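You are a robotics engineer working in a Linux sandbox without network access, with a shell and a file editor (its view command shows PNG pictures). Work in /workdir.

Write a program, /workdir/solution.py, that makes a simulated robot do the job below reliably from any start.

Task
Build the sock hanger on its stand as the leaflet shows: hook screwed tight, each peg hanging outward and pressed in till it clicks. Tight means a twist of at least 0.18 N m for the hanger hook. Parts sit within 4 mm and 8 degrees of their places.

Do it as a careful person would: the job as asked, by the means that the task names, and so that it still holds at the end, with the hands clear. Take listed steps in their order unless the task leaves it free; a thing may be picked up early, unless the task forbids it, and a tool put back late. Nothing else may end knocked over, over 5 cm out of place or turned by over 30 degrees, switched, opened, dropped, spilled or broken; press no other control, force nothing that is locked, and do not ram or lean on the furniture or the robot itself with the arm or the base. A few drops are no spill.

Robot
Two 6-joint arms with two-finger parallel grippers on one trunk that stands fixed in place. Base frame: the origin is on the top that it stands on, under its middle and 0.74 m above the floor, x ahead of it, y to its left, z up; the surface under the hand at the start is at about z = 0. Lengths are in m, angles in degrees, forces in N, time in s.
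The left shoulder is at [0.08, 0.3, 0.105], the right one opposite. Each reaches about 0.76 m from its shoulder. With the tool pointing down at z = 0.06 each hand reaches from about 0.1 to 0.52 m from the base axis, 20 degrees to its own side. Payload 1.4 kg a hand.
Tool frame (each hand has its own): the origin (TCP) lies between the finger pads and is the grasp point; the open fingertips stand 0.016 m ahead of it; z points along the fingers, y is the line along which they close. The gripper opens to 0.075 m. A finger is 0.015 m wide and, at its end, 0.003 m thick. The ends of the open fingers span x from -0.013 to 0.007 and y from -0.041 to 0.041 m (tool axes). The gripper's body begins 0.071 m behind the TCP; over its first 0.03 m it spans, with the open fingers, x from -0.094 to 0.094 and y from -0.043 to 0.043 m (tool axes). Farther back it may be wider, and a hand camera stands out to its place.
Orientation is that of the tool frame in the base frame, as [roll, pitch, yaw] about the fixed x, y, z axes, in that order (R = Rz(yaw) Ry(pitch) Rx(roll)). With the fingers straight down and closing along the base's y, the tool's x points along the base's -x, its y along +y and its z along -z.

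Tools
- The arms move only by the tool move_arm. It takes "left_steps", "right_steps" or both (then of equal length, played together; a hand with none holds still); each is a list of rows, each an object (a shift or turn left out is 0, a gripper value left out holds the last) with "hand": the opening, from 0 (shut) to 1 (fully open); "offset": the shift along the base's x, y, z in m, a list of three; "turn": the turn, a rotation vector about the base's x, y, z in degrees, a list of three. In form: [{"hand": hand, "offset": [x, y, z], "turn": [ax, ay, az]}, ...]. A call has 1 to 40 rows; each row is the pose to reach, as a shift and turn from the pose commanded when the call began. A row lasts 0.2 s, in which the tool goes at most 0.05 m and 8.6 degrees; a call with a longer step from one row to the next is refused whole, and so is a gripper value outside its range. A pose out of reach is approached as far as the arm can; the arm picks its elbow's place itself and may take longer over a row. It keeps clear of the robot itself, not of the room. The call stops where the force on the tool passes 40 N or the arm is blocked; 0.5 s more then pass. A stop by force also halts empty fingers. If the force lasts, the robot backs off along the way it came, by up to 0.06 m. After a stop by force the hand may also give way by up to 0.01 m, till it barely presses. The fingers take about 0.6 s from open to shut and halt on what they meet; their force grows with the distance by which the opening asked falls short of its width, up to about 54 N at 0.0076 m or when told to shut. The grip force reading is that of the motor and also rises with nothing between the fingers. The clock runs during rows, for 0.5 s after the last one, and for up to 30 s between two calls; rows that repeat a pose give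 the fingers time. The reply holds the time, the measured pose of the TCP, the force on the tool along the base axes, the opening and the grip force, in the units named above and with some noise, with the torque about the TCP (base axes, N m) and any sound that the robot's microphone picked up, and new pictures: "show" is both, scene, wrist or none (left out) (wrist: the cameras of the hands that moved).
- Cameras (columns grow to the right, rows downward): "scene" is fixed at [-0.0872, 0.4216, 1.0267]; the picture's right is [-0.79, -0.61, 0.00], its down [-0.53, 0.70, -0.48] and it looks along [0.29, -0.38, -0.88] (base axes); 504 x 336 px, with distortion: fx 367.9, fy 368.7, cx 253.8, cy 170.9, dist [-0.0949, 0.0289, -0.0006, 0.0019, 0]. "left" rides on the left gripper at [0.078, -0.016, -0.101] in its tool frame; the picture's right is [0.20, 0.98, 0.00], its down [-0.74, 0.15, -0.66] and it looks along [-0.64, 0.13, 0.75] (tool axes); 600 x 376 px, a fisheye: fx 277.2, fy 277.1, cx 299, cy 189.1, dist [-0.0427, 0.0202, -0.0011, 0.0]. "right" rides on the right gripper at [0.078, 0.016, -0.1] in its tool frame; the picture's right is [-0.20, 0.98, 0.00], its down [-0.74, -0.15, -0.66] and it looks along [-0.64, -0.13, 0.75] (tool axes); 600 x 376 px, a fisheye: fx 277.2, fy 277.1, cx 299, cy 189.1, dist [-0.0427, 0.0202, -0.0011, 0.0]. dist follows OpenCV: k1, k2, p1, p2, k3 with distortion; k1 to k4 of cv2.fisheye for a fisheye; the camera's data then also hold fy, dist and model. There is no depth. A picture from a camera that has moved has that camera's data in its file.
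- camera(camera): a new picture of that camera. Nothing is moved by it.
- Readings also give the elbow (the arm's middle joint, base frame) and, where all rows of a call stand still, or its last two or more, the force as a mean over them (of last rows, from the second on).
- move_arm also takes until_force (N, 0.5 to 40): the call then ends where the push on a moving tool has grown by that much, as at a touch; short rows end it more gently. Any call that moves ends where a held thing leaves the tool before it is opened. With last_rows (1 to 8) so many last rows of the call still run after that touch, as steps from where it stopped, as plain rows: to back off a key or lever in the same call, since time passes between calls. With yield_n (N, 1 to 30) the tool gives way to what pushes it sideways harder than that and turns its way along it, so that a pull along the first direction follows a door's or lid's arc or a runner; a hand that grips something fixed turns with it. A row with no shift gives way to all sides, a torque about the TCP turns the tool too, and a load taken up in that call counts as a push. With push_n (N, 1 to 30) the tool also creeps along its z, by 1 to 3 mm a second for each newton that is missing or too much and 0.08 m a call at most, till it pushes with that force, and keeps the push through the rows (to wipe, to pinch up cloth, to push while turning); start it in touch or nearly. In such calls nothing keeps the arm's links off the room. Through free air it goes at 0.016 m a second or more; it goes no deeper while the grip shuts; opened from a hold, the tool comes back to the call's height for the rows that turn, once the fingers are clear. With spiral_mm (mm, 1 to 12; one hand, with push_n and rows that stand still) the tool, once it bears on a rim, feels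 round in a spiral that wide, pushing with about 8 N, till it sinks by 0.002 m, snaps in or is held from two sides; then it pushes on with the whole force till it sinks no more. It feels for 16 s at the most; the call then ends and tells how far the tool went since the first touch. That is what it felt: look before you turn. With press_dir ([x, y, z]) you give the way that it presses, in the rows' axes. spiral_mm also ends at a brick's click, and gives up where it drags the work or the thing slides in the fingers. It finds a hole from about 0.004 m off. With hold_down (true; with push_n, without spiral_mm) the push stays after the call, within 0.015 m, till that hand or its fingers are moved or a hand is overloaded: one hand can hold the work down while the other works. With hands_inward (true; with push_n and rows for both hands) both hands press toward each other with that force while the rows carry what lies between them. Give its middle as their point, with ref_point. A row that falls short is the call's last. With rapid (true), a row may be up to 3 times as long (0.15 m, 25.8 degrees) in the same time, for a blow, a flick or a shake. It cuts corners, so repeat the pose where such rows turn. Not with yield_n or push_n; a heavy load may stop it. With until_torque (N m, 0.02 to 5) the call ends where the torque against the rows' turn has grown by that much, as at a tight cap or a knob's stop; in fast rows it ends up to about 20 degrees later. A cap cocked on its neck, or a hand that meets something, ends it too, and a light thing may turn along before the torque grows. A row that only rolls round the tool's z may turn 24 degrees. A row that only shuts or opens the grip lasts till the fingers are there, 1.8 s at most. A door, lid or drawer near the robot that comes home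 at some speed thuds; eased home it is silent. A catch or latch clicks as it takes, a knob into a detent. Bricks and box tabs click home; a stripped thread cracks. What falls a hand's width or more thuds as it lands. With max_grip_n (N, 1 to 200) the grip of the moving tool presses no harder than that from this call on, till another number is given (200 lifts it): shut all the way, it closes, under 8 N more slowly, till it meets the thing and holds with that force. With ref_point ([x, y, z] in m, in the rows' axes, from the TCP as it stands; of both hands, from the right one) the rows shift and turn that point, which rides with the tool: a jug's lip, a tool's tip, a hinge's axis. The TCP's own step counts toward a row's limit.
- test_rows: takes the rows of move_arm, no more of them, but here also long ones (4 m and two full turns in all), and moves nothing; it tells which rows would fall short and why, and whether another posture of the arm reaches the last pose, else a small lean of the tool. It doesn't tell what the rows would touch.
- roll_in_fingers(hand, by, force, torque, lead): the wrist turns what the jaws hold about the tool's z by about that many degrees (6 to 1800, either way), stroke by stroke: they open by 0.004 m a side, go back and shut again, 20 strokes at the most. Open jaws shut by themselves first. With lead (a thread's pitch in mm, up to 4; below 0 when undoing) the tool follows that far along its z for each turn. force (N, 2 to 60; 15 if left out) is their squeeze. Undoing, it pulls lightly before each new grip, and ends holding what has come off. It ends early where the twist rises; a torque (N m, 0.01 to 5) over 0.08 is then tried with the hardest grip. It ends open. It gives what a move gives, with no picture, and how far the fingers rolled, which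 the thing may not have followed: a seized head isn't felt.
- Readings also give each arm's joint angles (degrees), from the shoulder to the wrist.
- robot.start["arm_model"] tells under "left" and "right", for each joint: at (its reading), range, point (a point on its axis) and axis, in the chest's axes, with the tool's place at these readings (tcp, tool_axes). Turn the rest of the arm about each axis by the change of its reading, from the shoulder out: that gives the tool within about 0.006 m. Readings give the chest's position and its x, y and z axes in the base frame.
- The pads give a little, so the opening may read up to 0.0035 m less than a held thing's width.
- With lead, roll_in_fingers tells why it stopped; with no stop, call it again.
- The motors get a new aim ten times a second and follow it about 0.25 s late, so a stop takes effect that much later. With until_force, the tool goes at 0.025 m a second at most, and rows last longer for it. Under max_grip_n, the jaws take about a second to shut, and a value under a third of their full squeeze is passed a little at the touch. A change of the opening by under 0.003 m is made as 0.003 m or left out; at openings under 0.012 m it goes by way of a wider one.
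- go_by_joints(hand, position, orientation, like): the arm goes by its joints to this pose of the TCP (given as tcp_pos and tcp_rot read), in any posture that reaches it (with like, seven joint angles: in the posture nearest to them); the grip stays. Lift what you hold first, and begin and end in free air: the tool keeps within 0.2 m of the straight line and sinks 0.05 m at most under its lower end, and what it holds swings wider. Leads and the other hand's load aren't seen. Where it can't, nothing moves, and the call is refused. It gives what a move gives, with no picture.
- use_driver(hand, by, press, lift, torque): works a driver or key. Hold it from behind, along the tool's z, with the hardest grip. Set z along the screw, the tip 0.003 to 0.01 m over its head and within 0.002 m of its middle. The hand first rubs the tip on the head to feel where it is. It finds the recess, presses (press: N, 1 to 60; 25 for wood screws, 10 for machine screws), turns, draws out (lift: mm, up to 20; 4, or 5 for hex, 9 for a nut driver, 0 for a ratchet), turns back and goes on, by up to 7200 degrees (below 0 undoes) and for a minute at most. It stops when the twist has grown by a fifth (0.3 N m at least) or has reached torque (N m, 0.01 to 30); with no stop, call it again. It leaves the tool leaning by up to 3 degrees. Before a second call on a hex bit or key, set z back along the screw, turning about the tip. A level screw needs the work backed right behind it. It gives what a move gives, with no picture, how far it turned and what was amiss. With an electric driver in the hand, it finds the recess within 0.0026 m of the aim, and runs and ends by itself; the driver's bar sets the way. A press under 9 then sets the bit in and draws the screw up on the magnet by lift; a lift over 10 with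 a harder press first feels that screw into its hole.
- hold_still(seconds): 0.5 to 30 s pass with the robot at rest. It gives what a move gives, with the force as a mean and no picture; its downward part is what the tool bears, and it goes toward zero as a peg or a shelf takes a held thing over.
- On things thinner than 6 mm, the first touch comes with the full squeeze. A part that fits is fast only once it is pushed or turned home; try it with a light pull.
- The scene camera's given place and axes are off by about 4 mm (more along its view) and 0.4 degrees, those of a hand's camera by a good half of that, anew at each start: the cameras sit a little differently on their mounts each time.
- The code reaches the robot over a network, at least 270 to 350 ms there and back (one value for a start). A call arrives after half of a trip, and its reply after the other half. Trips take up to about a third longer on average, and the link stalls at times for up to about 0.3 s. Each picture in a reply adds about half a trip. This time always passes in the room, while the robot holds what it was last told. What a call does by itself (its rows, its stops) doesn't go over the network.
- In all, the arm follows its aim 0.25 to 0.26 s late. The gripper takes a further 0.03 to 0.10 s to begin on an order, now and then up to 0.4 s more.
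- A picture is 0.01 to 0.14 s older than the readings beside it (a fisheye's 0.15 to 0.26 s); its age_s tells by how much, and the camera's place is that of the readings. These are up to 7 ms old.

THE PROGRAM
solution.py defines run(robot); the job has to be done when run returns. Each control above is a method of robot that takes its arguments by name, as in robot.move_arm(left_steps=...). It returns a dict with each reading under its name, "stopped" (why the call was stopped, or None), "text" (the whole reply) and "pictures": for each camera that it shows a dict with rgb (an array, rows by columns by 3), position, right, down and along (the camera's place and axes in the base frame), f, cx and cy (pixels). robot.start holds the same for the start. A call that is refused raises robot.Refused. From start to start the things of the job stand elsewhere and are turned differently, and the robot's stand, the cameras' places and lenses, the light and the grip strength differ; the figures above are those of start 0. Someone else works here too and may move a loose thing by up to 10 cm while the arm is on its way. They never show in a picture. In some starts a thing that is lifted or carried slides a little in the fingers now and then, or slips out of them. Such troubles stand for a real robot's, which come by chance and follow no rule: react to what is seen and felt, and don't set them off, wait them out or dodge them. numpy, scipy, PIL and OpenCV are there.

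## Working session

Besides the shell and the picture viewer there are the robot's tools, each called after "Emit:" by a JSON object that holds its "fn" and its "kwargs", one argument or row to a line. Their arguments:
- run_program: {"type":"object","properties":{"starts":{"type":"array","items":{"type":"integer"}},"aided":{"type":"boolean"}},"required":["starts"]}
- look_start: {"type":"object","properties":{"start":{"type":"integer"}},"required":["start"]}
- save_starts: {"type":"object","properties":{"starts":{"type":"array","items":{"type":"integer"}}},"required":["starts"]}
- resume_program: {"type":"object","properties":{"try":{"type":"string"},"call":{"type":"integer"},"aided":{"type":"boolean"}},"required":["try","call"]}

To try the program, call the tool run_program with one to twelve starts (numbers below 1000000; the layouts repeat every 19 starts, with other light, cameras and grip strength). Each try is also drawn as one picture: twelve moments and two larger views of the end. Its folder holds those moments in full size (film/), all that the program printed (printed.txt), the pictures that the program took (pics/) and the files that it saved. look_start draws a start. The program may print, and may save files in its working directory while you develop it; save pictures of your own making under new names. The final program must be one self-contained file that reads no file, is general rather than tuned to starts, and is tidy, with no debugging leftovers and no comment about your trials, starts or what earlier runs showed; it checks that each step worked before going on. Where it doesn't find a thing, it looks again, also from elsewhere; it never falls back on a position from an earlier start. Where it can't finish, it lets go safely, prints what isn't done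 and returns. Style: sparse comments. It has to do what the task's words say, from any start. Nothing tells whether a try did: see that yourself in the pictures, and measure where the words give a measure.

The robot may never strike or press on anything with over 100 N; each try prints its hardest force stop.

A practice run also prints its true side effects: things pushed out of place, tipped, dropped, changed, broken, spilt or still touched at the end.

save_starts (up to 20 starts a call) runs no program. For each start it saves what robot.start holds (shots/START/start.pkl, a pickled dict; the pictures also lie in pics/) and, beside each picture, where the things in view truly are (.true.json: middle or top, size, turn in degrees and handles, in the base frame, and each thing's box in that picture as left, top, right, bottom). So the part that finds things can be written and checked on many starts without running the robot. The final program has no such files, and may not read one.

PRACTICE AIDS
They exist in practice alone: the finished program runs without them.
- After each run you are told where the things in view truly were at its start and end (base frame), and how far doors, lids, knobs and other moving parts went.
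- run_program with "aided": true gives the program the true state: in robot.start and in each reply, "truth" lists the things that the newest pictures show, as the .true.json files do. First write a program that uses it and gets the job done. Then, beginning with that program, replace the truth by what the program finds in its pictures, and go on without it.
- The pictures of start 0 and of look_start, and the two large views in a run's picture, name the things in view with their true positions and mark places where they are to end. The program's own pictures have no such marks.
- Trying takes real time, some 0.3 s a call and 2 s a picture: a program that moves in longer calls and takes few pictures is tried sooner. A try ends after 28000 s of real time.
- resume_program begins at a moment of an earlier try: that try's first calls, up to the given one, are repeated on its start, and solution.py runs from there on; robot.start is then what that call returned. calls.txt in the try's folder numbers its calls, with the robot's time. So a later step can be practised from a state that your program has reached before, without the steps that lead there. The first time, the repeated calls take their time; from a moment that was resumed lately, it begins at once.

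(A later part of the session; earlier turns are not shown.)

```bash
cd /workdir; cat src/k_skills.py src/l_choose.py
```

```text
# ---------------------------------------------------------------- looking, travelling, picking up

JOSTLED = doubt(0.3, 0.3, 0.05, 0.05, 0.05, 0.5)
SLID = doubt(5, 0.1, 5, 0.1, 10, 0.1)
PLAY = doubt(1, 1, 0.2, 0.2, 0.2, 1.2)
SEATED = doubt(1, 1, 1.5, 1.5, 1.5, 1.5)
WIDE_OPEN = 0.055
FITS = 0.44


class Skills:
    def __init__(self, robot):
        self.robot = robot
        self.hands = [Hand(robot, name) for name in HANDS]
        self.world, self.busy, self.seen, self.wary = World(self.hands), None, None, 0.0

    def look(self, hand, reply=None, focus=None, spread=ON_TABLE):
        """Fits what is known to a picture of a hand's camera. Returns the bodies by thing."""
        world = self.world
        if reply is None or hand.name not in reply["pictures"]:
            reply = self.robot.camera(camera=hand.name)
        view, eye = hand.view(reply), hand.eye()
        world.mask_robot(view, eye.T, [world.other(hand)])

        def shows(thing):
            X = apply(inv(eye.T), thing.middle())
            return norm(X) < 0.3 + 2 * thing.shape.radius and X[2] > 0.4 * norm(X) - thing.shape.radius

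        def known():
            bodies = {t: t.body(t.cov + JOSTLED if t.built else t.cov) for t in shown
                      if (t.built or t.kind is None) and t is not focus}
            racked = [t for t in shown if t.racked is not None and t is not focus and world.rack in bodies]
            for t in racked:
                bodies[world.rack].shapes.append((t.shape, t.racked))
            if hand.thing:
                bodies[hand.thing] = self.held_body(hand, hand.thing.taken)
            return bodies, [Body(t.shape, t.T) for t in shown if t not in bodies and t is not focus and t not in racked]

        shown = [t for t in world.standing() if shows(t)]
        bodies, blockers = known()
        anchors = [b for t, b in bodies.items() if t is not world.leaflet]
        unsure = math.sqrt(np.trace(eye.cov[:3, :3]) + 0.12 ** 2 * np.trace(eye.cov[3:, 3:]))
        if unsure > 0.002:
            tries = []
            for _ in range(3 if unsure > 0.006 else 1):
                eye.T = eye.prior.copy()
                tries.append((search(view, eye, anchors, eye, blockers, blur=min(8.0, 2 + 700 * unsure)), eye.T))
            value, eye.T = max(tries, key=lambda t: t[0])
            if value < 0.45:
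                eye.T = eye.prior.copy()
        if world.of(HOOKS, True) and world.stand in bodies:
            self.follow_hanger(view, eye, bodies)
            bodies, blockers = known()
        rest = list(bodies.values()) + blockers
        if focus:
            bodies[focus] = self.find(view, eye, focus, rest, spread, min(unsure, 0.01))
        if hand.thing:
            bodies[hand.thing] = self.follow_held(view, Body([], eye.T), hand, [b for b in rest if not b.held])
        refine(view, eye, list(bodies.values()), blockers)
        if any(b.score > FITS and b.seen > 30 for b in bodies.values() if not b.held):
            hand.learn(eye)
        for t, b in bodies.items():
            if b.score > FITS and b.seen > 25 and b.cov is not None:
                t.T = hand.mount @ b.T if b.held else b.T
                if t.built or t.kind is None:
                    t.cov = b.left + doubt(0.1, 0.1, 0.02, 0.02, 0.02, 0.05)
        for t in world.things:
            if t.racked is not None and t is not focus:
                t.T = world.rack.T @ t.racked
        self.seen = view, eye
        return bodies

    def held_body(self, hand, T):
        return Body(hand.thing.shape, inv(hand.mount) @ T, hand.thing.kind.held, True, inv(T))

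    def follow_held(self, view, eye, hand, others):
        """The held part as it was taken, unless the picture fits clearly better with it slid between the fingers."""
        body, slid = self.held_body(hand, hand.thing.taken), self.held_body(hand, hand.thing.T)
        search(view, eye, [body], body, others, count=100, rounds=5, blur=4)
        refine(view, eye, [body], others, reaches=(3, 2))
        search(view, eye, [slid], slid, others, SLID, blur=10)
        slid = self.held_body(hand, hand.mount @ slid.T)
        refine(view, eye, [slid], others, reaches=(3, 2))
        if slid.score > max(FITS, body.score + 0.04 + 4 / (slid.seen + 1)) and slid.seen > 0.6 * body.seen:
            hand.thing.taken = hand.mount @ slid.T
            return slid
        return body

    def follow_hanger(self, view, eye, bodies):
        """The hanger has some play in the stand; moves all its parts by what a picture shows of that."""
        stand, parts = self.world.stand, [t for t in self.world.things if t.built and t.hand is None]
        firm = [t for t in parts if t.kind in (ARMS, COVERS)]
        whole = Body([(t.shape, t.T) for t in firm], np.eye(4), PLAY, pivot=raised(stand.T, 0.09))
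        others = [b for t, b in bodies.items() if t not in firm and t is not stand]
        if search(view, eye, [whole], whole, others + [bodies[stand]], count=100, rounds=5, blur=4) > 0.4:
            refine(view, eye, [whole, bodies[stand]], others, reaches=(3, 2))
        if whole.score > 0.5 and whole.seen > 80:
            for t in parts:
                t.T = whole.T @ t.T

    def find(self, view, eye, thing, blockers, spread, unsure):
        """Searches round the poses that a thing may be in."""
        best = None
        for T in [thing.T] + thing.others:
            body = Thing(thing.shape, T).body(spread)
            cov = spread + doubt(*[400 * unsure] * 3, *[100 * unsure] * 3)
            value = search(view, eye, [body], body, blockers, cov, blur=8 if spread[0, 0] > 1e-5 else 4)
            if best is None or value > best[0]:
                best = value, body
        body = best[1]
        d = body.off() * (1 if spread is ASKEW else np.array([1, 1, 0, 0, 0, 1]))
        body.prior = nudge(body.prior @ body.pivot, d) @ inv(body.pivot)
        return body

    def travel(self, hand, T, opening=None, picture=False, but=()):
        """To a true pose, round everything that is known."""
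        read, q = hand.reach(T)
        if hand.chain.room(q) < 0:
            raise Trouble("a place is out of reach")
        span = hand.width() if opening is None else max(opening, hand.opening)
        for margin, wary in ((0.022, self.wary), (0.016, self.wary / 2), (0.011, 0.0)):
            path = route(hand, q, obstacles(self.world, hand, but), span, margin, wary)
            if path:
                break
        else:
            raise Trouble("no free way for the arm")
        poses, fix = [], inv(hand.chain.tool(hand.q)) @ hand.read
        for a, b in zip(path, path[1:]):
            track = [hand.chain.tool(a + (b - a) * s) @ fix for s in np.linspace(0, 1, 9)]
            d = np.array([between(A, B) for A, B in zip(track, track[1:])])
            n = int(8 * max(norm(d[:, :3], axis=1).max() / 0.04, norm(d[:, 3:], axis=1).max() / (7.5 * DEG))) + 1
            shares = np.r_[0.4, np.arange(1, n + 1) + 0.2, n + 0.8] / (n + 1)
            poses += [hand.chain.tool(a + (b - a) * s) @ fix for s in list(shares) + [1]]
        hand.trim[:] = 0
        poses[-1] = read
        rows = []
        for P in poses:
            rows += hand.steps(P, 0.048, 8.4 * DEG, rows[-1] if rows else None)
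        reply = hand.send(rows, opening, picture)
        self.wary = min(0.04, self.wary + 0.015) if reply["stopped"] else 0.8 * self.wary
        if reply["stopped"]:
            raise Trouble(f"the {hand.name} arm was stopped: {reply['stopped']}")
        hand.sent, hand.drift = blend(hand.sent, hand.read, hand.drift), max(0.1, hand.drift / (1 + hand.drift))
        return reply

    def park(self, hand, azimuth=65):
        T = parking(self.world, hand, azimuth)
        if norm(hand.miss(T)) > 0.03:
            self.travel(hand, T)

    def glance(self):
        reply = self.robot.camera(camera="scene")
        view = View(reply["pictures"]["scene"])
        eye = Body([], view.T)
        self.world.mask_robot(view, view.T, self.hands)
        self.world.find_sides(view)
        self.world.find_fixtures(view, eye)
        if self.world.leaflet:
            self.world.discover(view, eye)

    def survey(self):
        for azimuth in (None, 75, 20, -15):
            if azimuth is not None:
                for hand in self.hands:
                    self.park(hand, azimuth)
            self.glance()
            if self.world.complete():
                return

    def vantage(self, hand, spot, turn=0.0, heights=(0.15, 0.19, 0.23)):
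        """A pose from which a hand's camera looks down on a spot of the table, or None."""
        way, around = math.atan2(*(spot[:2] - hand.chain.base[:2])[::-1]), obstacles(self.world, hand, parked=True)
        for back, tilt in ((0.03, 10), (0.03, 22), (0.07, 22), (0.12, 30), (0.2, 40), (-0.03, 5)):
            for height in heights:
                T = pose(np.r_[spot[:2], height] - rot(UP * way) @ (back, 0, 0), aim(way + turn, tilt * DEG))
                if hand.room(T) > 5 * DEG and around.gap(hand.shapes(T, STROKE), 0.035) > 0.03:
                    return T
        return None

    def get_bearings(self, hand):
        """Pictures of a fixture from a few sides, from which the filter learns the arm's error."""
        spots = [self.world.stand.middle(), self.world.rack.middle()]
        spot = spots[int(norm((spots[0] - hand.chain.base)[:2]) > 0.55)]
        for turn, height in ((0, 0.2), (45, 0.17), (-45, 0.17)):
            T = self.vantage(hand, spot, turn * DEG, [height])
            if T is not None:
                reply = self.travel(hand, T, STROKE if turn == 0 else WIDE_OPEN, picture=True)
                hand.find_fingers(reply)
                self.scan(hand, reply)

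    def inspect(self, spot, turn=0.0):
        """Looks for missing parts round a spot, with the nearer hand."""
        for hand in sorted(self.hands, key=lambda h: norm(h.chain.base[:2] - spot[:2]) - 0.1 * (h is self.busy)):
            T = self.vantage(hand, spot, turn * DEG)
            if T is not None:
                self.use(hand)
                return self.scan(hand, self.travel(hand, T, STROKE, picture=True))

    def scan(self, hand, reply=None):
        self.look(hand, reply)
        self.world.discover(*self.seen)

    def hunt(self, centre):
        """Looks for missing parts: where one last was, from farther off, and then all over the table."""
        ring = [centre[:2] + offset for offset in circle(0.11, 4, phase=45 * DEG)]
        table = [np.array([x, y]) for x in (0.2, 0.42) for y in np.arange(self.world.sides[0] + 0.15, self.world.sides[1], 0.2)]
        table.sort(key=lambda spot: norm(spot - centre[:2]))
        looks = [(self.scan, self.busy), (self.inspect, centre), (self.glance,), (self.inspect, centre, 50),
                 (self.inspect, centre, -50), (self.survey,)] + [(self.inspect, spot) for spot in ring + table]
        for look, *args in looks:
            if self.world.missing():
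                with contextlib.suppress(Trouble):
                    look(*args)

    def use(self, hand):
        self.busy = hand
        self.park(self.world.other(hand))

    def pick(self, hand, thing, grasp):
        hover = thing.kind.hover
        for _ in range(3):
            reply = self.travel(hand, self.above(hand, thing.T @ grasp.T, hover), max(WIDE_OPEN, grasp.open), picture=True)
            before = thing.T
            self.locate(hand, thing, reply, ASKEW if thing.askew else ON_TABLE)
            if strain(hand, thing.T @ grasp.T, grasp.open, obstacles(self.world, hand, [thing]), thing.kind.lift, 0.2) is None:
                raise Trouble(f"the {thing.kind.name} lies otherwise than it seemed")
            moved = between(before @ grasp.T, thing.T @ grasp.T)
            if norm(moved[:3]) < 0.02 and norm(moved[3:]) < 15 * DEG:
                break
        hand.go(self.above(hand, thing.T @ grasp.T, 0.7 * hover), opening=grasp.open)
        reply = hand.go(raised(thing.T @ grasp.T, 0.006), step=0.008, picture=True)
        self.locate(hand, thing, reply, SEATED if thing.askew else doubt(2, 2, 0.15, 0.1, 0.1, 2))
        hand.settle(thing.T @ grasp.T, (1.2, 1.2, 1.2), tries=4)
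        offset = between(grasp.T, inv(thing.T) @ hand.T) * [1, 0, 1, 0, 1, 0]
        hand.grip(0.0)
        if abs(hand.opening - grasp.width + 0.001) > 0.003:
            hand.grip(grasp.open)
            hand.go(self.above(hand, hand.T, hover))
            raise Lost(thing, "was missed by the fingers")
        hand.take(thing, grasp, inv(nudge(grasp.T, offset)))
        return hand.go(self.above(hand, hand.T, thing.kind.lift), step=0.008)

    def above(self, hand, T, height):
        """As far above a pose as asked, or as the arm gets."""
        for share in (1, 0.85, 0.7, 0.55, 0.4):
            if hand.room(raised(T, share * height)) > 1.5 * DEG:
                break
        return raised(T, share * height)

    def locate(self, hand, thing, reply, spread):
        body = self.look(hand, reply, thing, spread)[thing]
        if body.seen <= 25:
            raise Trouble(f"the {thing.kind.name} is out of sight")
        if body.score <= FITS:
            raise Lost(thing, "is not where it was")
        thing.sure, thing.cov, thing.racked, thing.others = 1.0, body.left, None, []


# ---------------------------------------------------------------- choosing what goes where, and with which hand

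DETOUR = 8.0


class Planner:
    """Costs of picking and placing one kind of part, in the world as it stands. Goals are (pose, cost) pairs."""

    def __init__(self, world, kind, caution=1.0):
        self.world, self.kind, self.caution, self.known = world, kind, caution, {}
        self.ways = [(hand, grasp) for grasp in kind.grasps for hand in world.hands]

    def cost(self, hand, grasp, T, rise, *but):
        if (hand, but) not in self.known:
            self.known[hand, but] = obstacles(self.world, hand, but, True)
        key = hand, grasp, but, T.tobytes()
            c = strain(hand, T @ grasp.T, grasp.open, self.known[hand, but], rise, self.caution)
            self.known[key] = math.inf if c is None else c + 0.2 * abs(hand.chain.solve(T @ grasp.T)[5])

    def in_the_way(self, T):
        """The loose things that a part would touch as it is lowered to T."""
        if T.tobytes() not in self.known:
            path = [(self.kind.shape, raised(T, dz)) for dz in (0, 0.01, 0.02)]
            self.known[T.tobytes()] = {t for t in self.world.things if not t.built and t.hand is None
                                       and Obstacles([(t.shape, t.T)]).gap(path, 0.006) < 0.005 * self.caution}
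        return self.known[T.tobytes()]

    def picking(self, hand, grasp, thing):
        again = sum(h is hand and g.name[:2] == grasp.name[:2] for h, g in thing.tried)
        return self.cost(hand, grasp, thing.T, self.kind.lift, thing) + again ** 2

    def placing(self, hand, grasp, goals, thing, *gone):
        best, but = (math.inf, None), gone + (thing,) * int(thing.hand is None and thing.T[2, 3] > 0.065)
        for k, (T, extra) in enumerate(() if grasp.rough else goals):
            if extra < best[0] and self.in_the_way(T) <= {thing}:
                best = min(best, (extra + self.cost(hand, grasp, T, self.kind.entry + 0.006, *but), k), key=lambda b: b[0])
        return best

    def direct(self, thing, goals, *gone):
        best = math.inf, None, None
        for hand, grasp in self.ways:
            if grasp.cost >= best[0]:
                break
            c = math.inf if grasp.rough else grasp.cost + self.picking(hand, grasp, thing)
            if c < best[0]:
                c += self.placing(hand, grasp, goals, thing, *gone)[0]
                best = min(best, (c, hand, grasp), key=lambda b: b[0])
        return best

    def best_ways(self, cost, count):
        found = []
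        for hand, grasp in self.ways:
            if len(found) >= count and grasp.cost > sorted(f[0] for f in found)[count - 1]:
                break
            found.append((grasp.cost + cost(hand, grasp), hand, grasp))
        return sorted((f for f in found if f[0] < math.inf), key=lambda f: f[0])[:count]

    def spots(self, thing, rests):
        """Free places on the table, the nearest to the way from the part to the stand first."""
        kind, start = self.kind, (thing.hand.T @ thing.T if thing.hand else thing.T)[:2, 3]
        places = np.mgrid[0.12:0.5:0.035, -0.5:0.55:0.035].reshape(2, -1).T
        length = norm(places - start, axis=1) + norm(places - self.world.stand.T[:2, 3], axis=1)
        around = obstacles(self.world, but=[thing])
        for place in places[np.argsort(length)]:
            if around.gap([(ROOM, shift(*place, 0))], 0.01) > 0.001:
                for rest in rests:
                    centred = shift(*(apply(rest, kind.shape.middle) * [-1, -1, 0])) @ rest
                    for yaw in np.arange(0, max(kind.period, 0.1) if rest is kind.rests[0] else 6.2, 20 * DEG):
                        T = flat(*place, 0, yaw) @ centred
                        if around.gap([(kind.shape, T)], 0.026) > 0.025:
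                            yield T

    def relay(self, thing, firsts, goals):
        """Where to set a part down so that a second grasp can take it to a goal."""
        seconds = self.best_ways(lambda hand, grasp: self.placing(hand, grasp, goals, thing)[0], 16)
        best, found = (math.inf, None, None, None), 0

        def cheapest(ways, T):
            out = math.inf, None, None
            for c, hand, grasp in ways:
                if c < out[0]:
                    out = min(out, (c + self.cost(hand, grasp, T, self.kind.lift, thing), hand, grasp), key=lambda b: b[0])
            return out

        for rest in self.kind.rests:
            def usable(ways):
                return [w for w in ways if (rest @ w[2].T)[2, 2] < -0.3 and abs((rest @ w[2].T)[2, 1]) < 0.45]

            ones, twos = usable(firsts), usable(seconds)
            for T in self.spots(thing, [rest]) if ones and twos else ():
                second = cheapest(twos, T)[0]
                if second < best[0]:
                    first, hand, grasp = cheapest(ones, T)
                    found += first < math.inf
                    best = min(best, (first + second, hand, grasp, T), key=lambda b: b[0])
                found += 0.02 * (found > 0)
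                if found > 20:
                    break
            if found:
                break
        return best

    def shuffle(self, thing, slot, slots):
        """Which loosely seated peg to move on into an empty slot, so that a peg from afar can follow it into its own."""
        seated = {t.slot: t for t in self.world.of(self.kind, True) if not t.fast}
        moves, todo = {k: (self.direct(thing, slots[k], t)[0], None) for k, t in seated.items()}, set(seated) | {slot}
        moves[slot] = math.inf, None
        while True:
            here = min(todo, key=lambda k: moves[k][0])
            if here == slot or moves[here][0] == math.inf:
                return moves[slot][1]
            todo.remove(here)
            for k in todo:
                cost, hand, grasp = self.direct(seated[here], slots[k], *[seated[k]] if k in seated else [])
                moves[k] = min(moves[k], (moves[here][0] + cost + 3, (seated[here], hand, grasp)), key=lambda m: m[0])

    def next_move(self, slots, empty, busy):
        """The part, hand, grasp and slot to go on with, and where to set the part down on the way, if need be."""
        things = self.world.of(self.kind, False)
        if not things:
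            raise Trouble(f"a {self.kind.name} can't be found")
        plans = [[self.direct(t, slots[slot]) for slot in empty] for t in things]
        costs = np.minimum(DETOUR, [[p[0] for p in row] for row in plans])

        def urgency(pair):
            near = norm((things[pair[0]].middle() - self.world.stand.middle())[:2])
            return 100 * (costs[pair] >= DETOUR) + 0.3 * costs[pair] + 10 * min(near, 0.25) + (plans[pair[0]][pair[1]][1] is not busy)

        pairs = [(things[i], empty[j], *plans[i][j]) for i, j in sorted(zip(*linear_sum_assignment(costs)), key=urgency)]
        for thing, slot, cost, hand, grasp in pairs:
            move = (thing, hand, grasp) if cost < 2 * DETOUR else self.shuffle(thing, slot, slots) if self.kind is PEGS else None
            if move:
                return *move, slot, None
        for thing, slot, *_ in pairs:
            firsts = self.best_ways(lambda hand, grasp: self.picking(hand, grasp, thing), 16)
            _, hand, grasp, spot = self.relay(thing, firsts, slots[slot])
            if hand:
                return thing, hand, grasp, slot, spot
        raise Trouble(f"no way to get the next {self.kind.name} to its place")
```

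```bash
cd /workdir; cat src/m_job.py src/n_fasten.py
```

```text
# ---------------------------------------------------------------- putting parts in their places

class Builder(Skills):
    def __init__(self, robot):
        super().__init__(robot)
        self.twist = 0.0

    @property
    def filled(self):
        return {(t.kind, t.slot): t for t in self.world.things if t.built}

    def place(self, kind, slot):
        """Where a part belongs, going by the parts under it as they were last seen."""
        if kind is HUBS:
            return self.world.stand.T @ shift(0, 0, 0.070)
        hub = self.filled[HUBS, 0].T
        hub = flat(*hub[:3, 3], yaw_of(hub))
        if kind is ARMS:
            return hub @ flat(0, 0, 0.020, slot * 45 * DEG) @ shift(0.030, 0, 0)
        if kind is PEGS:
            arm = self.filled[ARMS, slot].T
            return flat(*apply(arm, (0.0905, 0, 0.0145)), yaw_of(arm))
        return hub @ shift(0, 0, 0.032 if kind is COVERS else 0.050)

    def make_room(self):
        """Slides the leaflet back, by three centimetres at most, if the far peg would hang against it."""
        leaflet, first = self.world.leaflet, self.world.leaflet.T
        for _ in range(3):
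            gap = 0.0525 * LEAFLET_SLOPE - apply(inv(leaflet.T) @ self.world.stand.T, (0.1485, 0, 0))[0]
            way, ways = min(0.024 - gap, 0.032 - between(first, leaflet.T)[0]), []
            if gap > 0.017 or way < 0.005:
                return
            ahead = leaflet.T[:3, 0]
            for hand in self.hands:
                around = obstacles(self.world, hand, parked=True)
                for z, heading, tilt in itertools.product((0.11, 0.14), range(-45, 46, 15), (35, 45, 55, 65, 75)):
                    R = aim(heading * DEG, tilt * DEG)
                    T = leaflet.T @ pose(np.array([z * LEAFLET_SLOPE - 0.010, 0, z]) - R @ TIP, R)
                    cost = strain(hand, pose(-0.012 * ahead) @ T, 0.0, around, 0.0)
                    if cost is not None and hand.room(pose(way * ahead) @ T) > 3 * DEG:
                        ways.append((cost + lean_cost(tilt, 55) + abs(heading) / 40 + 10 * z, hand, T))
            if not ways:
                return
            _, hand, T = min(ways, key=lambda w: w[0])
            self.use(hand)
            self.look(hand, self.travel(hand, pose(-0.025 * ahead) @ T, 0.0, picture=True))
            hand.go(pose(way * ahead) @ T, 0.005, True)
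            leaflet.T = pose(np.clip(hand.miss(T, TIP) @ ahead, 0, way) * ahead) @ leaflet.T
            leaflet.cov = doubt(3, 3, 0.1, 0.1, 0.1, 2)
            self.look(hand, hand.go(pose(-0.025 * ahead) @ T, picture=True), leaflet, leaflet.cov)

    def variants(self, kind):
        """The ways in which a part may be offered to its place, with their costs."""
        if kind is PEGS:
            return [(np.eye(4), 0.0), (pose((-0.0004, 0, 0), rot((0, -5 * DEG, 0))), 2.0)]
        count, phase = {HUBS: (4, self.twist), COVERS: (12, 0), HOOKS: (24, 0)}.get(kind, (1, 0))
        return [(flat(0, 0, 0, phase + k * 2 * math.pi / count), 0.0) for k in range(count)]

    def goals(self, kind, slot):
        return [(self.place(kind, slot) @ V, extra) for V, extra in self.variants(kind)]

    def empty(self, kind):
        return [slot for slot in range(kind.count) if (kind, slot) not in self.filled]

    def bearing(self, hand):
        x, y = (self.world.stand.T[:3, 3] - hand.chain.base)[:2]
        return math.atan2(y, x)

    def proud(self, hand, place):
        tip = hand.thing.kind.tip
        return (apply(hand.T @ hand.thing.T, tip) - apply(place, tip))[2]

    def seat(self, hand, place):
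        """Lowers the held part into its place, or lifts it out again; place() tells where that now is."""
        thing = hand.thing
        kind = thing.kind

        def tool(dz):
            return raised(place() @ inv(thing.T), dz)

        def height(reply):
            self.look(hand, reply)
            return self.proud(hand, place())

        away = between(hand.T, tool(kind.entry))
        if norm(away[:3]) > 0.015 or norm(away[3:]) > 8 * DEG:
            height(self.travel(hand, self.above(hand, tool(kind.entry), 0.012), picture=True))
        height(hand.go(tool(kind.entry + 0.005), picture=True))
        tip = apply(thing.T, kind.tip)
        hand.settle(tool(kind.entry + 0.004), (0.7, 0.7, 3), tip)
        level, reach = kind.entry, 0.0055
        for _ in range(8):
            dz, drift = max(level - reach, kind.proud - 0.002), np.zeros(3)
            now = height(hand.go(tool(dz), 0.003, True, picture=True))
            for radius, turns in ((0.0025, 3), (0.0045, 6)):
                if now > max(level - 0.002, kind.proud + 0.0015):
                    now = height(hand.wiggle(pose(-drift) @ tool(dz), radius, tip, 1.5 * DEG, turns, picture=True))
                    drift = np.clip(0.7 * hand.miss(tool(dz), tip), -0.002, 0.002) * (1, 1, 0)
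            if now < kind.proud + 0.0015:
                return True
            if now > level - 0.002:
                break
            level, reach = now, 0.009
        hand.go(self.above(hand, tool(kind.entry), 0.009), 0.005)
        return False

    def fit(self, hand, slot):
        """Brings the held part home. The hub's square foot can't be seen, so it is tried both ways round."""
        thing = hand.thing
        kind = thing.kind
        for _ in range(6 if kind in (HUBS, PEGS) else 4):
            grasp, goals = thing.hold(), self.goals(kind, slot)
            if kind is HOOKS:
                goals = [(T, abs(wrap(heading_of(T @ grasp.T) - self.bearing(hand) - 45 * DEG)) / (15 * DEG)) for T, _ in goals]
            choice = Planner(self.world, kind, 0.2).placing(hand, grasp, goals, thing)[1]
            if choice is None:
                break
            variant = self.variants(kind)[choice][0]
            if self.seat(hand, lambda: self.place(kind, slot) @ variant):
                return
            self.twist = 45 * DEG - self.twist
        raise Trouble(f"the {kind.name} does not go in")

    def start_thread(self, hand):
        """Gives the hook its first part turn, as far round as the hand gets."""
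        T, centre, angle = raised(hand.T, -0.0015), self.place(HOOKS, 0)[:3, 3], 0.0
        while angle > -100 * DEG and hand.room(raised(swung(T, centre, angle - 10 * DEG), 0.012)) > 3 * DEG:
            angle -= 10 * DEG
        hand.sweep(T, centre, angle)

    def release(self, hand, others=(), spread=SEATED):
        """Lets go, rises and looks how the part has come to rest."""
        grasp = hand.thing.grasp
        hand.relax()
        thing = hand.let_go()
        hand.grip(grasp.open)
        reply = hand.go(self.above(hand, hand.T, 0.03), 0.01, picture=True)
        thing.askew, thing.others = True, list(others)
        self.locate(hand, thing, reply, spread)
        return thing

    def set_down(self, hand, spot):
        """A standing peg is leant a little toward its block, so that it can't rock over that way as it settles."""
        thing = hand.thing
        if thing.kind is PEGS and tilt_of(spot) < DEG:
            spot = spot @ shift(0.014, 0, -0.052) @ pose(R=rot((0, -1.5 * DEG, 0))) @ shift(-0.014, 0, 0.052)
        self.look(hand, self.travel(hand, self.above(hand, spot @ inv(thing.T), 0.018), picture=True))
        T = spot @ inv(thing.T)
        hand.go(raised(T, 0.007))
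        hand.settle(raised(T, 0.006), (3, 3, 2), tries=2)
        hand.go(raised(T, -0.004), 0.003, True)
        self.release(hand, (), doubt(2, 2, 1.5, 1.5, 1.5, 2))
        thing.T, thing.askew = thing.kind.rested(thing.T), False

    def put_aside(self, hand):
        thing, planner = hand.thing, Planner(self.world, hand.thing.kind, 0.5)
        hand.go(self.above(hand, hand.T, 0.02))
        grasp = thing.hold()
        for spot in planner.spots(thing, thing.kind.rests):
            if planner.cost(hand, grasp, spot, 0.03) < 2.5:
                return self.set_down(hand, spot)
        raise Trouble(f"no room to set the {thing.kind.name} down")

    def is_home(self, thing, slot):
        kind = thing.kind
        D = inv(self.place(kind, slot)) @ thing.T
        turned = kind in (ARMS, PEGS) and abs(yaw_of(D)) > 8 * DEG
        return norm(D[:2, 3]) < 0.003 and abs(D[2, 3]) < kind.proud + 0.003 and tilt_of(D) < 8 * DEG and not turned

    def adopt(self, kind):
        """Counts as built the parts that are seen to sit in their places. Tells whether there were any."""
        found = [(slot, t) for slot in self.empty(kind) for t in self.world.of(kind, False) if self.is_home(t, slot)]
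        for slot, thing in found:
            thing.slot, thing.cov, thing.tried = slot, SEATED if thing.cov is None else thing.cov, []
        return bool(found)

    def step(self, kind):
        """Moves one part of a kind to its place, or to where it can be taken better."""
        if self.adopt(kind):
            return
        slots = [self.goals(kind, slot) for slot in range(kind.count)]
        thing, hand, grasp, slot, spot = Planner(self.world, kind).next_move(slots, self.empty(kind), self.busy)
        thing.tried.append((hand, grasp))
        self.use(hand)
        self.pick(hand, thing, grasp)
        if spot is not None:
            return self.set_down(hand, spot)
        snaps = hand.snaps
        self.fit(hand, slot)
        thing.fast = kind is PEGS and hand.snaps > snaps
        if kind is HOOKS:
            self.start_thread(hand)
        self.release(hand, [raised(self.place(kind, slot), 0.7 * kind.proud)] if kind in (ARMS, PEGS) else [])
        if not self.adopt(kind):
            raise Trouble(f"the {kind.name} does not sit right")


# ---------------------------------------------------------------- screwing the hook on, pressing the pegs in

QUARTER = math.pi / 2
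WRENCH = [hook_grasp(quarter, 50) for quarter in range(4)]
PITCH = 0.0015
TIGHT = 0.42  # N m as read: the 0.18 asked for, the joints' friction and a margin
PUSHES = [Grasp((0, 0, 0), heading, tilt, 0, lean_cost(tilt, 15), 0,
                shift(*(rot(UP * heading * DEG) @ (0.006 * math.cos(tilt * DEG) * np.sign(tilt + 1), 0, 0.0072))) @ shift(0.001, 0, 0))
          for heading in range(0, 360, 30) for tilt in range(-10, 71, 10)]
HOLDS = [Grasp(rot(UP * (heading + side) * DEG) @ (-27, 0, 3.8), heading, tilt, 0, lean_cost(tilt, 50) + abs(side) / 100, 0)
         for heading in range(0, 360, 15) for side in (0, 50, -50) for tilt in range(30, 81, 10)]


def upright(T):
    return flat(*T[:3, 3], yaw_of(T))


class Fastener(Builder):
    def swing(self, hand):
        """How far to either side of its bearing a hand can swing round the hook."""
        hook = self.filled[HOOKS, 0]
        around = obstacles(self.world, hand, [hook], True)
        for half in range(0, 56, 4):
            for side in (1, -1):
                T = flat(*hook.T[:3, 3], self.bearing(hand) + side * half * DEG) @ WRENCH[0].T
                if hand.room(T) < 3 * DEG or around.gap(hand.shapes(T, STROKE)) < 0.008:
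                    return (half - 4) * DEG
        return 52 * DEG

    @contextlib.contextmanager
    def wrench_hand(self):
        """The hand that gets farthest round the hook; it lets go and rises whatever happens."""
        hand = max(self.hands, key=lambda h: (self.swing(h), h is self.busy))
        self.use(hand)
        try:
            yield hand
        finally:
            hand.relax()
            hand.grip(STROKE)
            hand.go(self.above(hand, hand.T, 0.02))

    def straddle(self, hand, high, near, check):
        """Puts the open fingers round the hook's ring, heading at most a quarter turn short of high."""
        hook = self.filled[HOOKS, 0]
        heading = high - (high - yaw_of(hook.T)) % QUARTER
        grasp = WRENCH[round((heading - yaw_of(hook.T)) / QUARTER) % 4]
        T, centre = upright(hook.T) @ grasp.T, hook.T[:3, 3]
        if near:
            turn = wrap(heading - heading_of(hand.T))
            reply = hand.sweep(swung(T, centre, -turn), centre, turn, opening=STROKE, picture=check)
        else:
            reply = self.travel(hand, T, STROKE, check)
        if check:
            self.locate(hand, hook, reply, doubt(1, 1, 1, 1.5, 1.5, 2 if near else 4))
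            T = upright(hook.T) @ grasp.T
            hand.settle(T, (1.2, 1.2, 3), tries=2)
        return T, grasp

    def tighten(self, hand, T, grasp, low):
        """Turns on in small steps with the hardest grip. Tells whether the hook took the twist."""
        centre, firm = self.filled[HOOKS, 0].T[:3, 3], 0
        angle = wrap(heading_of(hand.T) - heading_of(T))
        while firm < 2 and angle > wrap(low - heading_of(T)) and hand.opening < grasp.width + 0.004:
            hand.sweep(swung(T, centre, angle), centre, -6 * DEG, opening=0.0)
            angle, firm = angle - 6 * DEG, firm + 1 if hand.torque[2] > TIGHT else 0
        hand.relax()
        hand.grip(STROKE)
        return firm == 2

    def screw(self):
        """Quarter turns, gripping the ring by its faces and by its rim in turn."""
        hook = self.filled[HOOKS, 0]
        with self.wrench_hand() as hand:
            high = self.bearing(hand) + self.swing(hand)
            low, stiff = high - 100 * DEG, False
            for stroke in range(45):
                T, grasp = self.straddle(hand, high, stroke > 0, stiff or stroke % 3 == 0)
                before = heading_of(hand.T)
                reply = hand.sweep(T, hook.T[:3, 3], wrap(low - heading_of(T)), opening=grasp.width - 0.004, until_torque=0.3)
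                stiff = bool(reply["stopped"]) or hand.torque[2] > 0.3
                tight = stiff and self.tighten(hand, T, grasp, low)
                turned = wrap(heading_of(hand.T) - before)
                hook.T = flat(*hook.T[:2, 3], hook.T[2, 3] + PITCH * turned / (2 * math.pi), yaw_of(hook.T) + turned)
                if tight:
                    self.locate(hand, hook, None, doubt(1, 1, 1.5, 1.5, 1.5, 4))
                    if hook.T[2, 3] > self.place(HOOKS, 0)[2, 3] + 0.003:
                        raise Trouble("the hook is stiff before it is down")
                    hook.fast = True
                    return
        raise Trouble("the hook does not get tight")

    def skew(self):
        """How far the hanger has turned in the play that it has in the stand."""
        heads = [apply(inv(self.world.stand.T) @ arm.T, (0.0905, 0, 0)) for arm in self.world.of(ARMS)]
        return float(np.mean([wrap(math.atan2(y, x), 45 * DEG) for x, y, _ in heads]))

    def straighten(self):
        """Turns the hanger, by its hook, to the middle of that play."""
        if abs(self.skew()) < 1.0 * DEG:
            return
        with self.wrench_hand() as hand:
            T, grasp = self.straddle(hand, self.bearing(hand) + 45 * DEG, False, True)
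            centre, angle = self.filled[HOOKS, 0].T[:3, 3], 0.0
            self.look(hand, hand.grip(grasp.width - 0.003, picture=True))
            for _ in range(4):
                if abs(self.skew()) > 0.6 * DEG and abs(hand.torque[2]) < 0.2:
                    angle -= np.clip(self.skew(), -2 * DEG, 2 * DEG)
                    self.look(hand, hand.go(swung(T, centre, angle), touching=True, picture=True))

    def pushes(self, hand, slot):
        """The ways for a hand to press a peg: cost, grasp, and the shapes and balls of the arm as it does."""
        peg, around, ways = self.filled[PEGS, slot], obstacles(self.world), []
        far = max(0.0, norm((peg.T[:3, 3] - hand.chain.base)[:2]) - 0.35)
        for grasp in PUSHES:
            T = raised(upright(peg.T) @ grasp.T, 0.003)
            cost = strain(hand, T, 0.0, around, 0.015)
            deep = None if cost is None else hand.loaded(hand.posture(T), 26.0)
            if hand.chain.room(deep) > DEG:
                again = sum(1 + (g.name[1] == grasp.name[1]) for h, g in peg.tried if h is hand)
                cost += grasp.cost + 0.3 * abs(hand.chain.solve(T)[5]) + 15 * far + again
                ways.append((cost, grasp, hand.shapes(T, 0.0), np.vstack([hand.balls(raised(T, 0.015)), hand.chain.balls(deep)])))
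        return sorted(ways, key=lambda w: w[0])[:24]

    def plan_pressing(self, slots):
        """The hand to press, the pose in which the other holds the hanger down, and a grasp for each slot it is to do."""
        ways = {(hand, slot): self.pushes(hand, slot) for hand in self.hands for slot in slots}
        plans, least = [], dict.fromkeys(slots, math.inf)
        for hand in self.hands:
            holder = self.world.other(hand)
            around, holds = obstacles(self.world), []
            for grasp in HOLDS if any(ways[hand, slot] for slot in slots) else ():
                T = self.place(COVERS, 0) @ grasp.T
                cost = strain(holder, raised(T, 0.003), 0.0, around, 0.02)
                if cost is not None:
                    holds.append((cost + grasp.cost, T))
            for cost, T in sorted(holds, key=lambda h: h[0])[:30]:
                body, balls, chosen = Obstacles(holder.shapes(T, 0.0)), holder.balls(T), {}
                for slot in slots:
                    gaps, liked = [apart(way[3], balls) for way in ways[hand, slot]], 0.04 + 0.02 * len(self.filled[PEGS, slot].tried)
                    near = [(way[0] + 5 * max(0, 1 - gap / liked), *way[1:]) for way, gap in zip(ways[hand, slot], gaps) if gap > 0.01]
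                    for way in sorted(near, key=lambda w: w[0]):
                        if body.gap(way[2], 0.031, 0.03) > 0.03:
                            chosen[slot], least[slot] = way, min(least[slot], way[0])
                            break
                plans.append((cost, hand, T, chosen))
        best = -math.inf, None
        for cost, hand, T, chosen in plans:
            good = {slot: way for slot, way in chosen.items() if way[0] < least[slot] + 1.5}
            worth = sum(4 + least[slot] - way[0] for slot, way in good.items()) - cost
            if good and worth > best[0]:
                best = worth, (hand, T, {slot: way[1] for slot, way in good.items()})
        if best[1] is None:
            raise Trouble("no way to press the last pegs")
        return best[1]

    def hold_down(self, hand, T):
        local = inv(self.place(COVERS, 0)) @ T
        self.look(hand, self.travel(hand, self.above(hand, T, 0.02), 0.0, picture=True))
        T = self.place(COVERS, 0) @ local
        hand.go(raised(T, 0.005))
        hand.bear(T, 7.0)

    def press(self, hand, slot, grasp):
        """Pushes on a peg's block with the shut fingers till it snaps in, or has twice borne far more than that takes."""
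        peg = self.filled[PEGS, slot]

        def tool():
            place = self.place(PEGS, slot)
            return flat(*place[:2, 3], max(peg.T[2, 3], place[2, 3] + 0.002), yaw_of(place)) @ grasp.T

        peg.tried.append((hand, grasp))
        self.locate(hand, peg, self.travel(hand, self.above(hand, tool(), 0.018), 0.0, picture=True), SEATED)
        if not self.is_home(peg, slot):
            raise Lost(peg, "does not sit right")
        hand.go(raised(tool(), 0.005))
        hand.settle(raised(tool(), 0.004), (1, 1, 3), apply(inv(grasp.T), (0, 0, 0.0072)), 2)
        snaps = hand.snaps
        try:
            borne = hand.bear(tool(), 32.0) and hand.force[2] > 26.0
        finally:
            hand.relax()
            reply = hand.go(self.above(hand, hand.T, 0.02), 0.01, picture=True)
        peg.fast = hand.snaps > snaps or (borne and peg.borne)
        peg.borne = borne
        self.look(hand, reply)

    def press_pegs(self):
        """One hand holds the hanger down, or it would tip; the other presses the pegs that it gets at."""
        hand, hold, grasps = self.plan_pressing([slot for slot in range(PEGS.count) if not self.filled[PEGS, slot].fast])
        holder = self.world.other(hand)
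        self.use(holder)
        try:
            self.hold_down(holder, hold)
            for slot in sorted(grasps, key=lambda slot: wrap(yaw_of(self.place(PEGS, slot)) - heading_of(hold))):
                self.press(hand, slot, grasps[slot])
        finally:
            holder.relax()
            holder.go(self.above(holder, holder.T, 0.025), 0.01)
        self.use(holder)
        if not all(self.filled[PEGS, slot].fast for slot in grasps):
            raise Trouble("a peg did not click")
```

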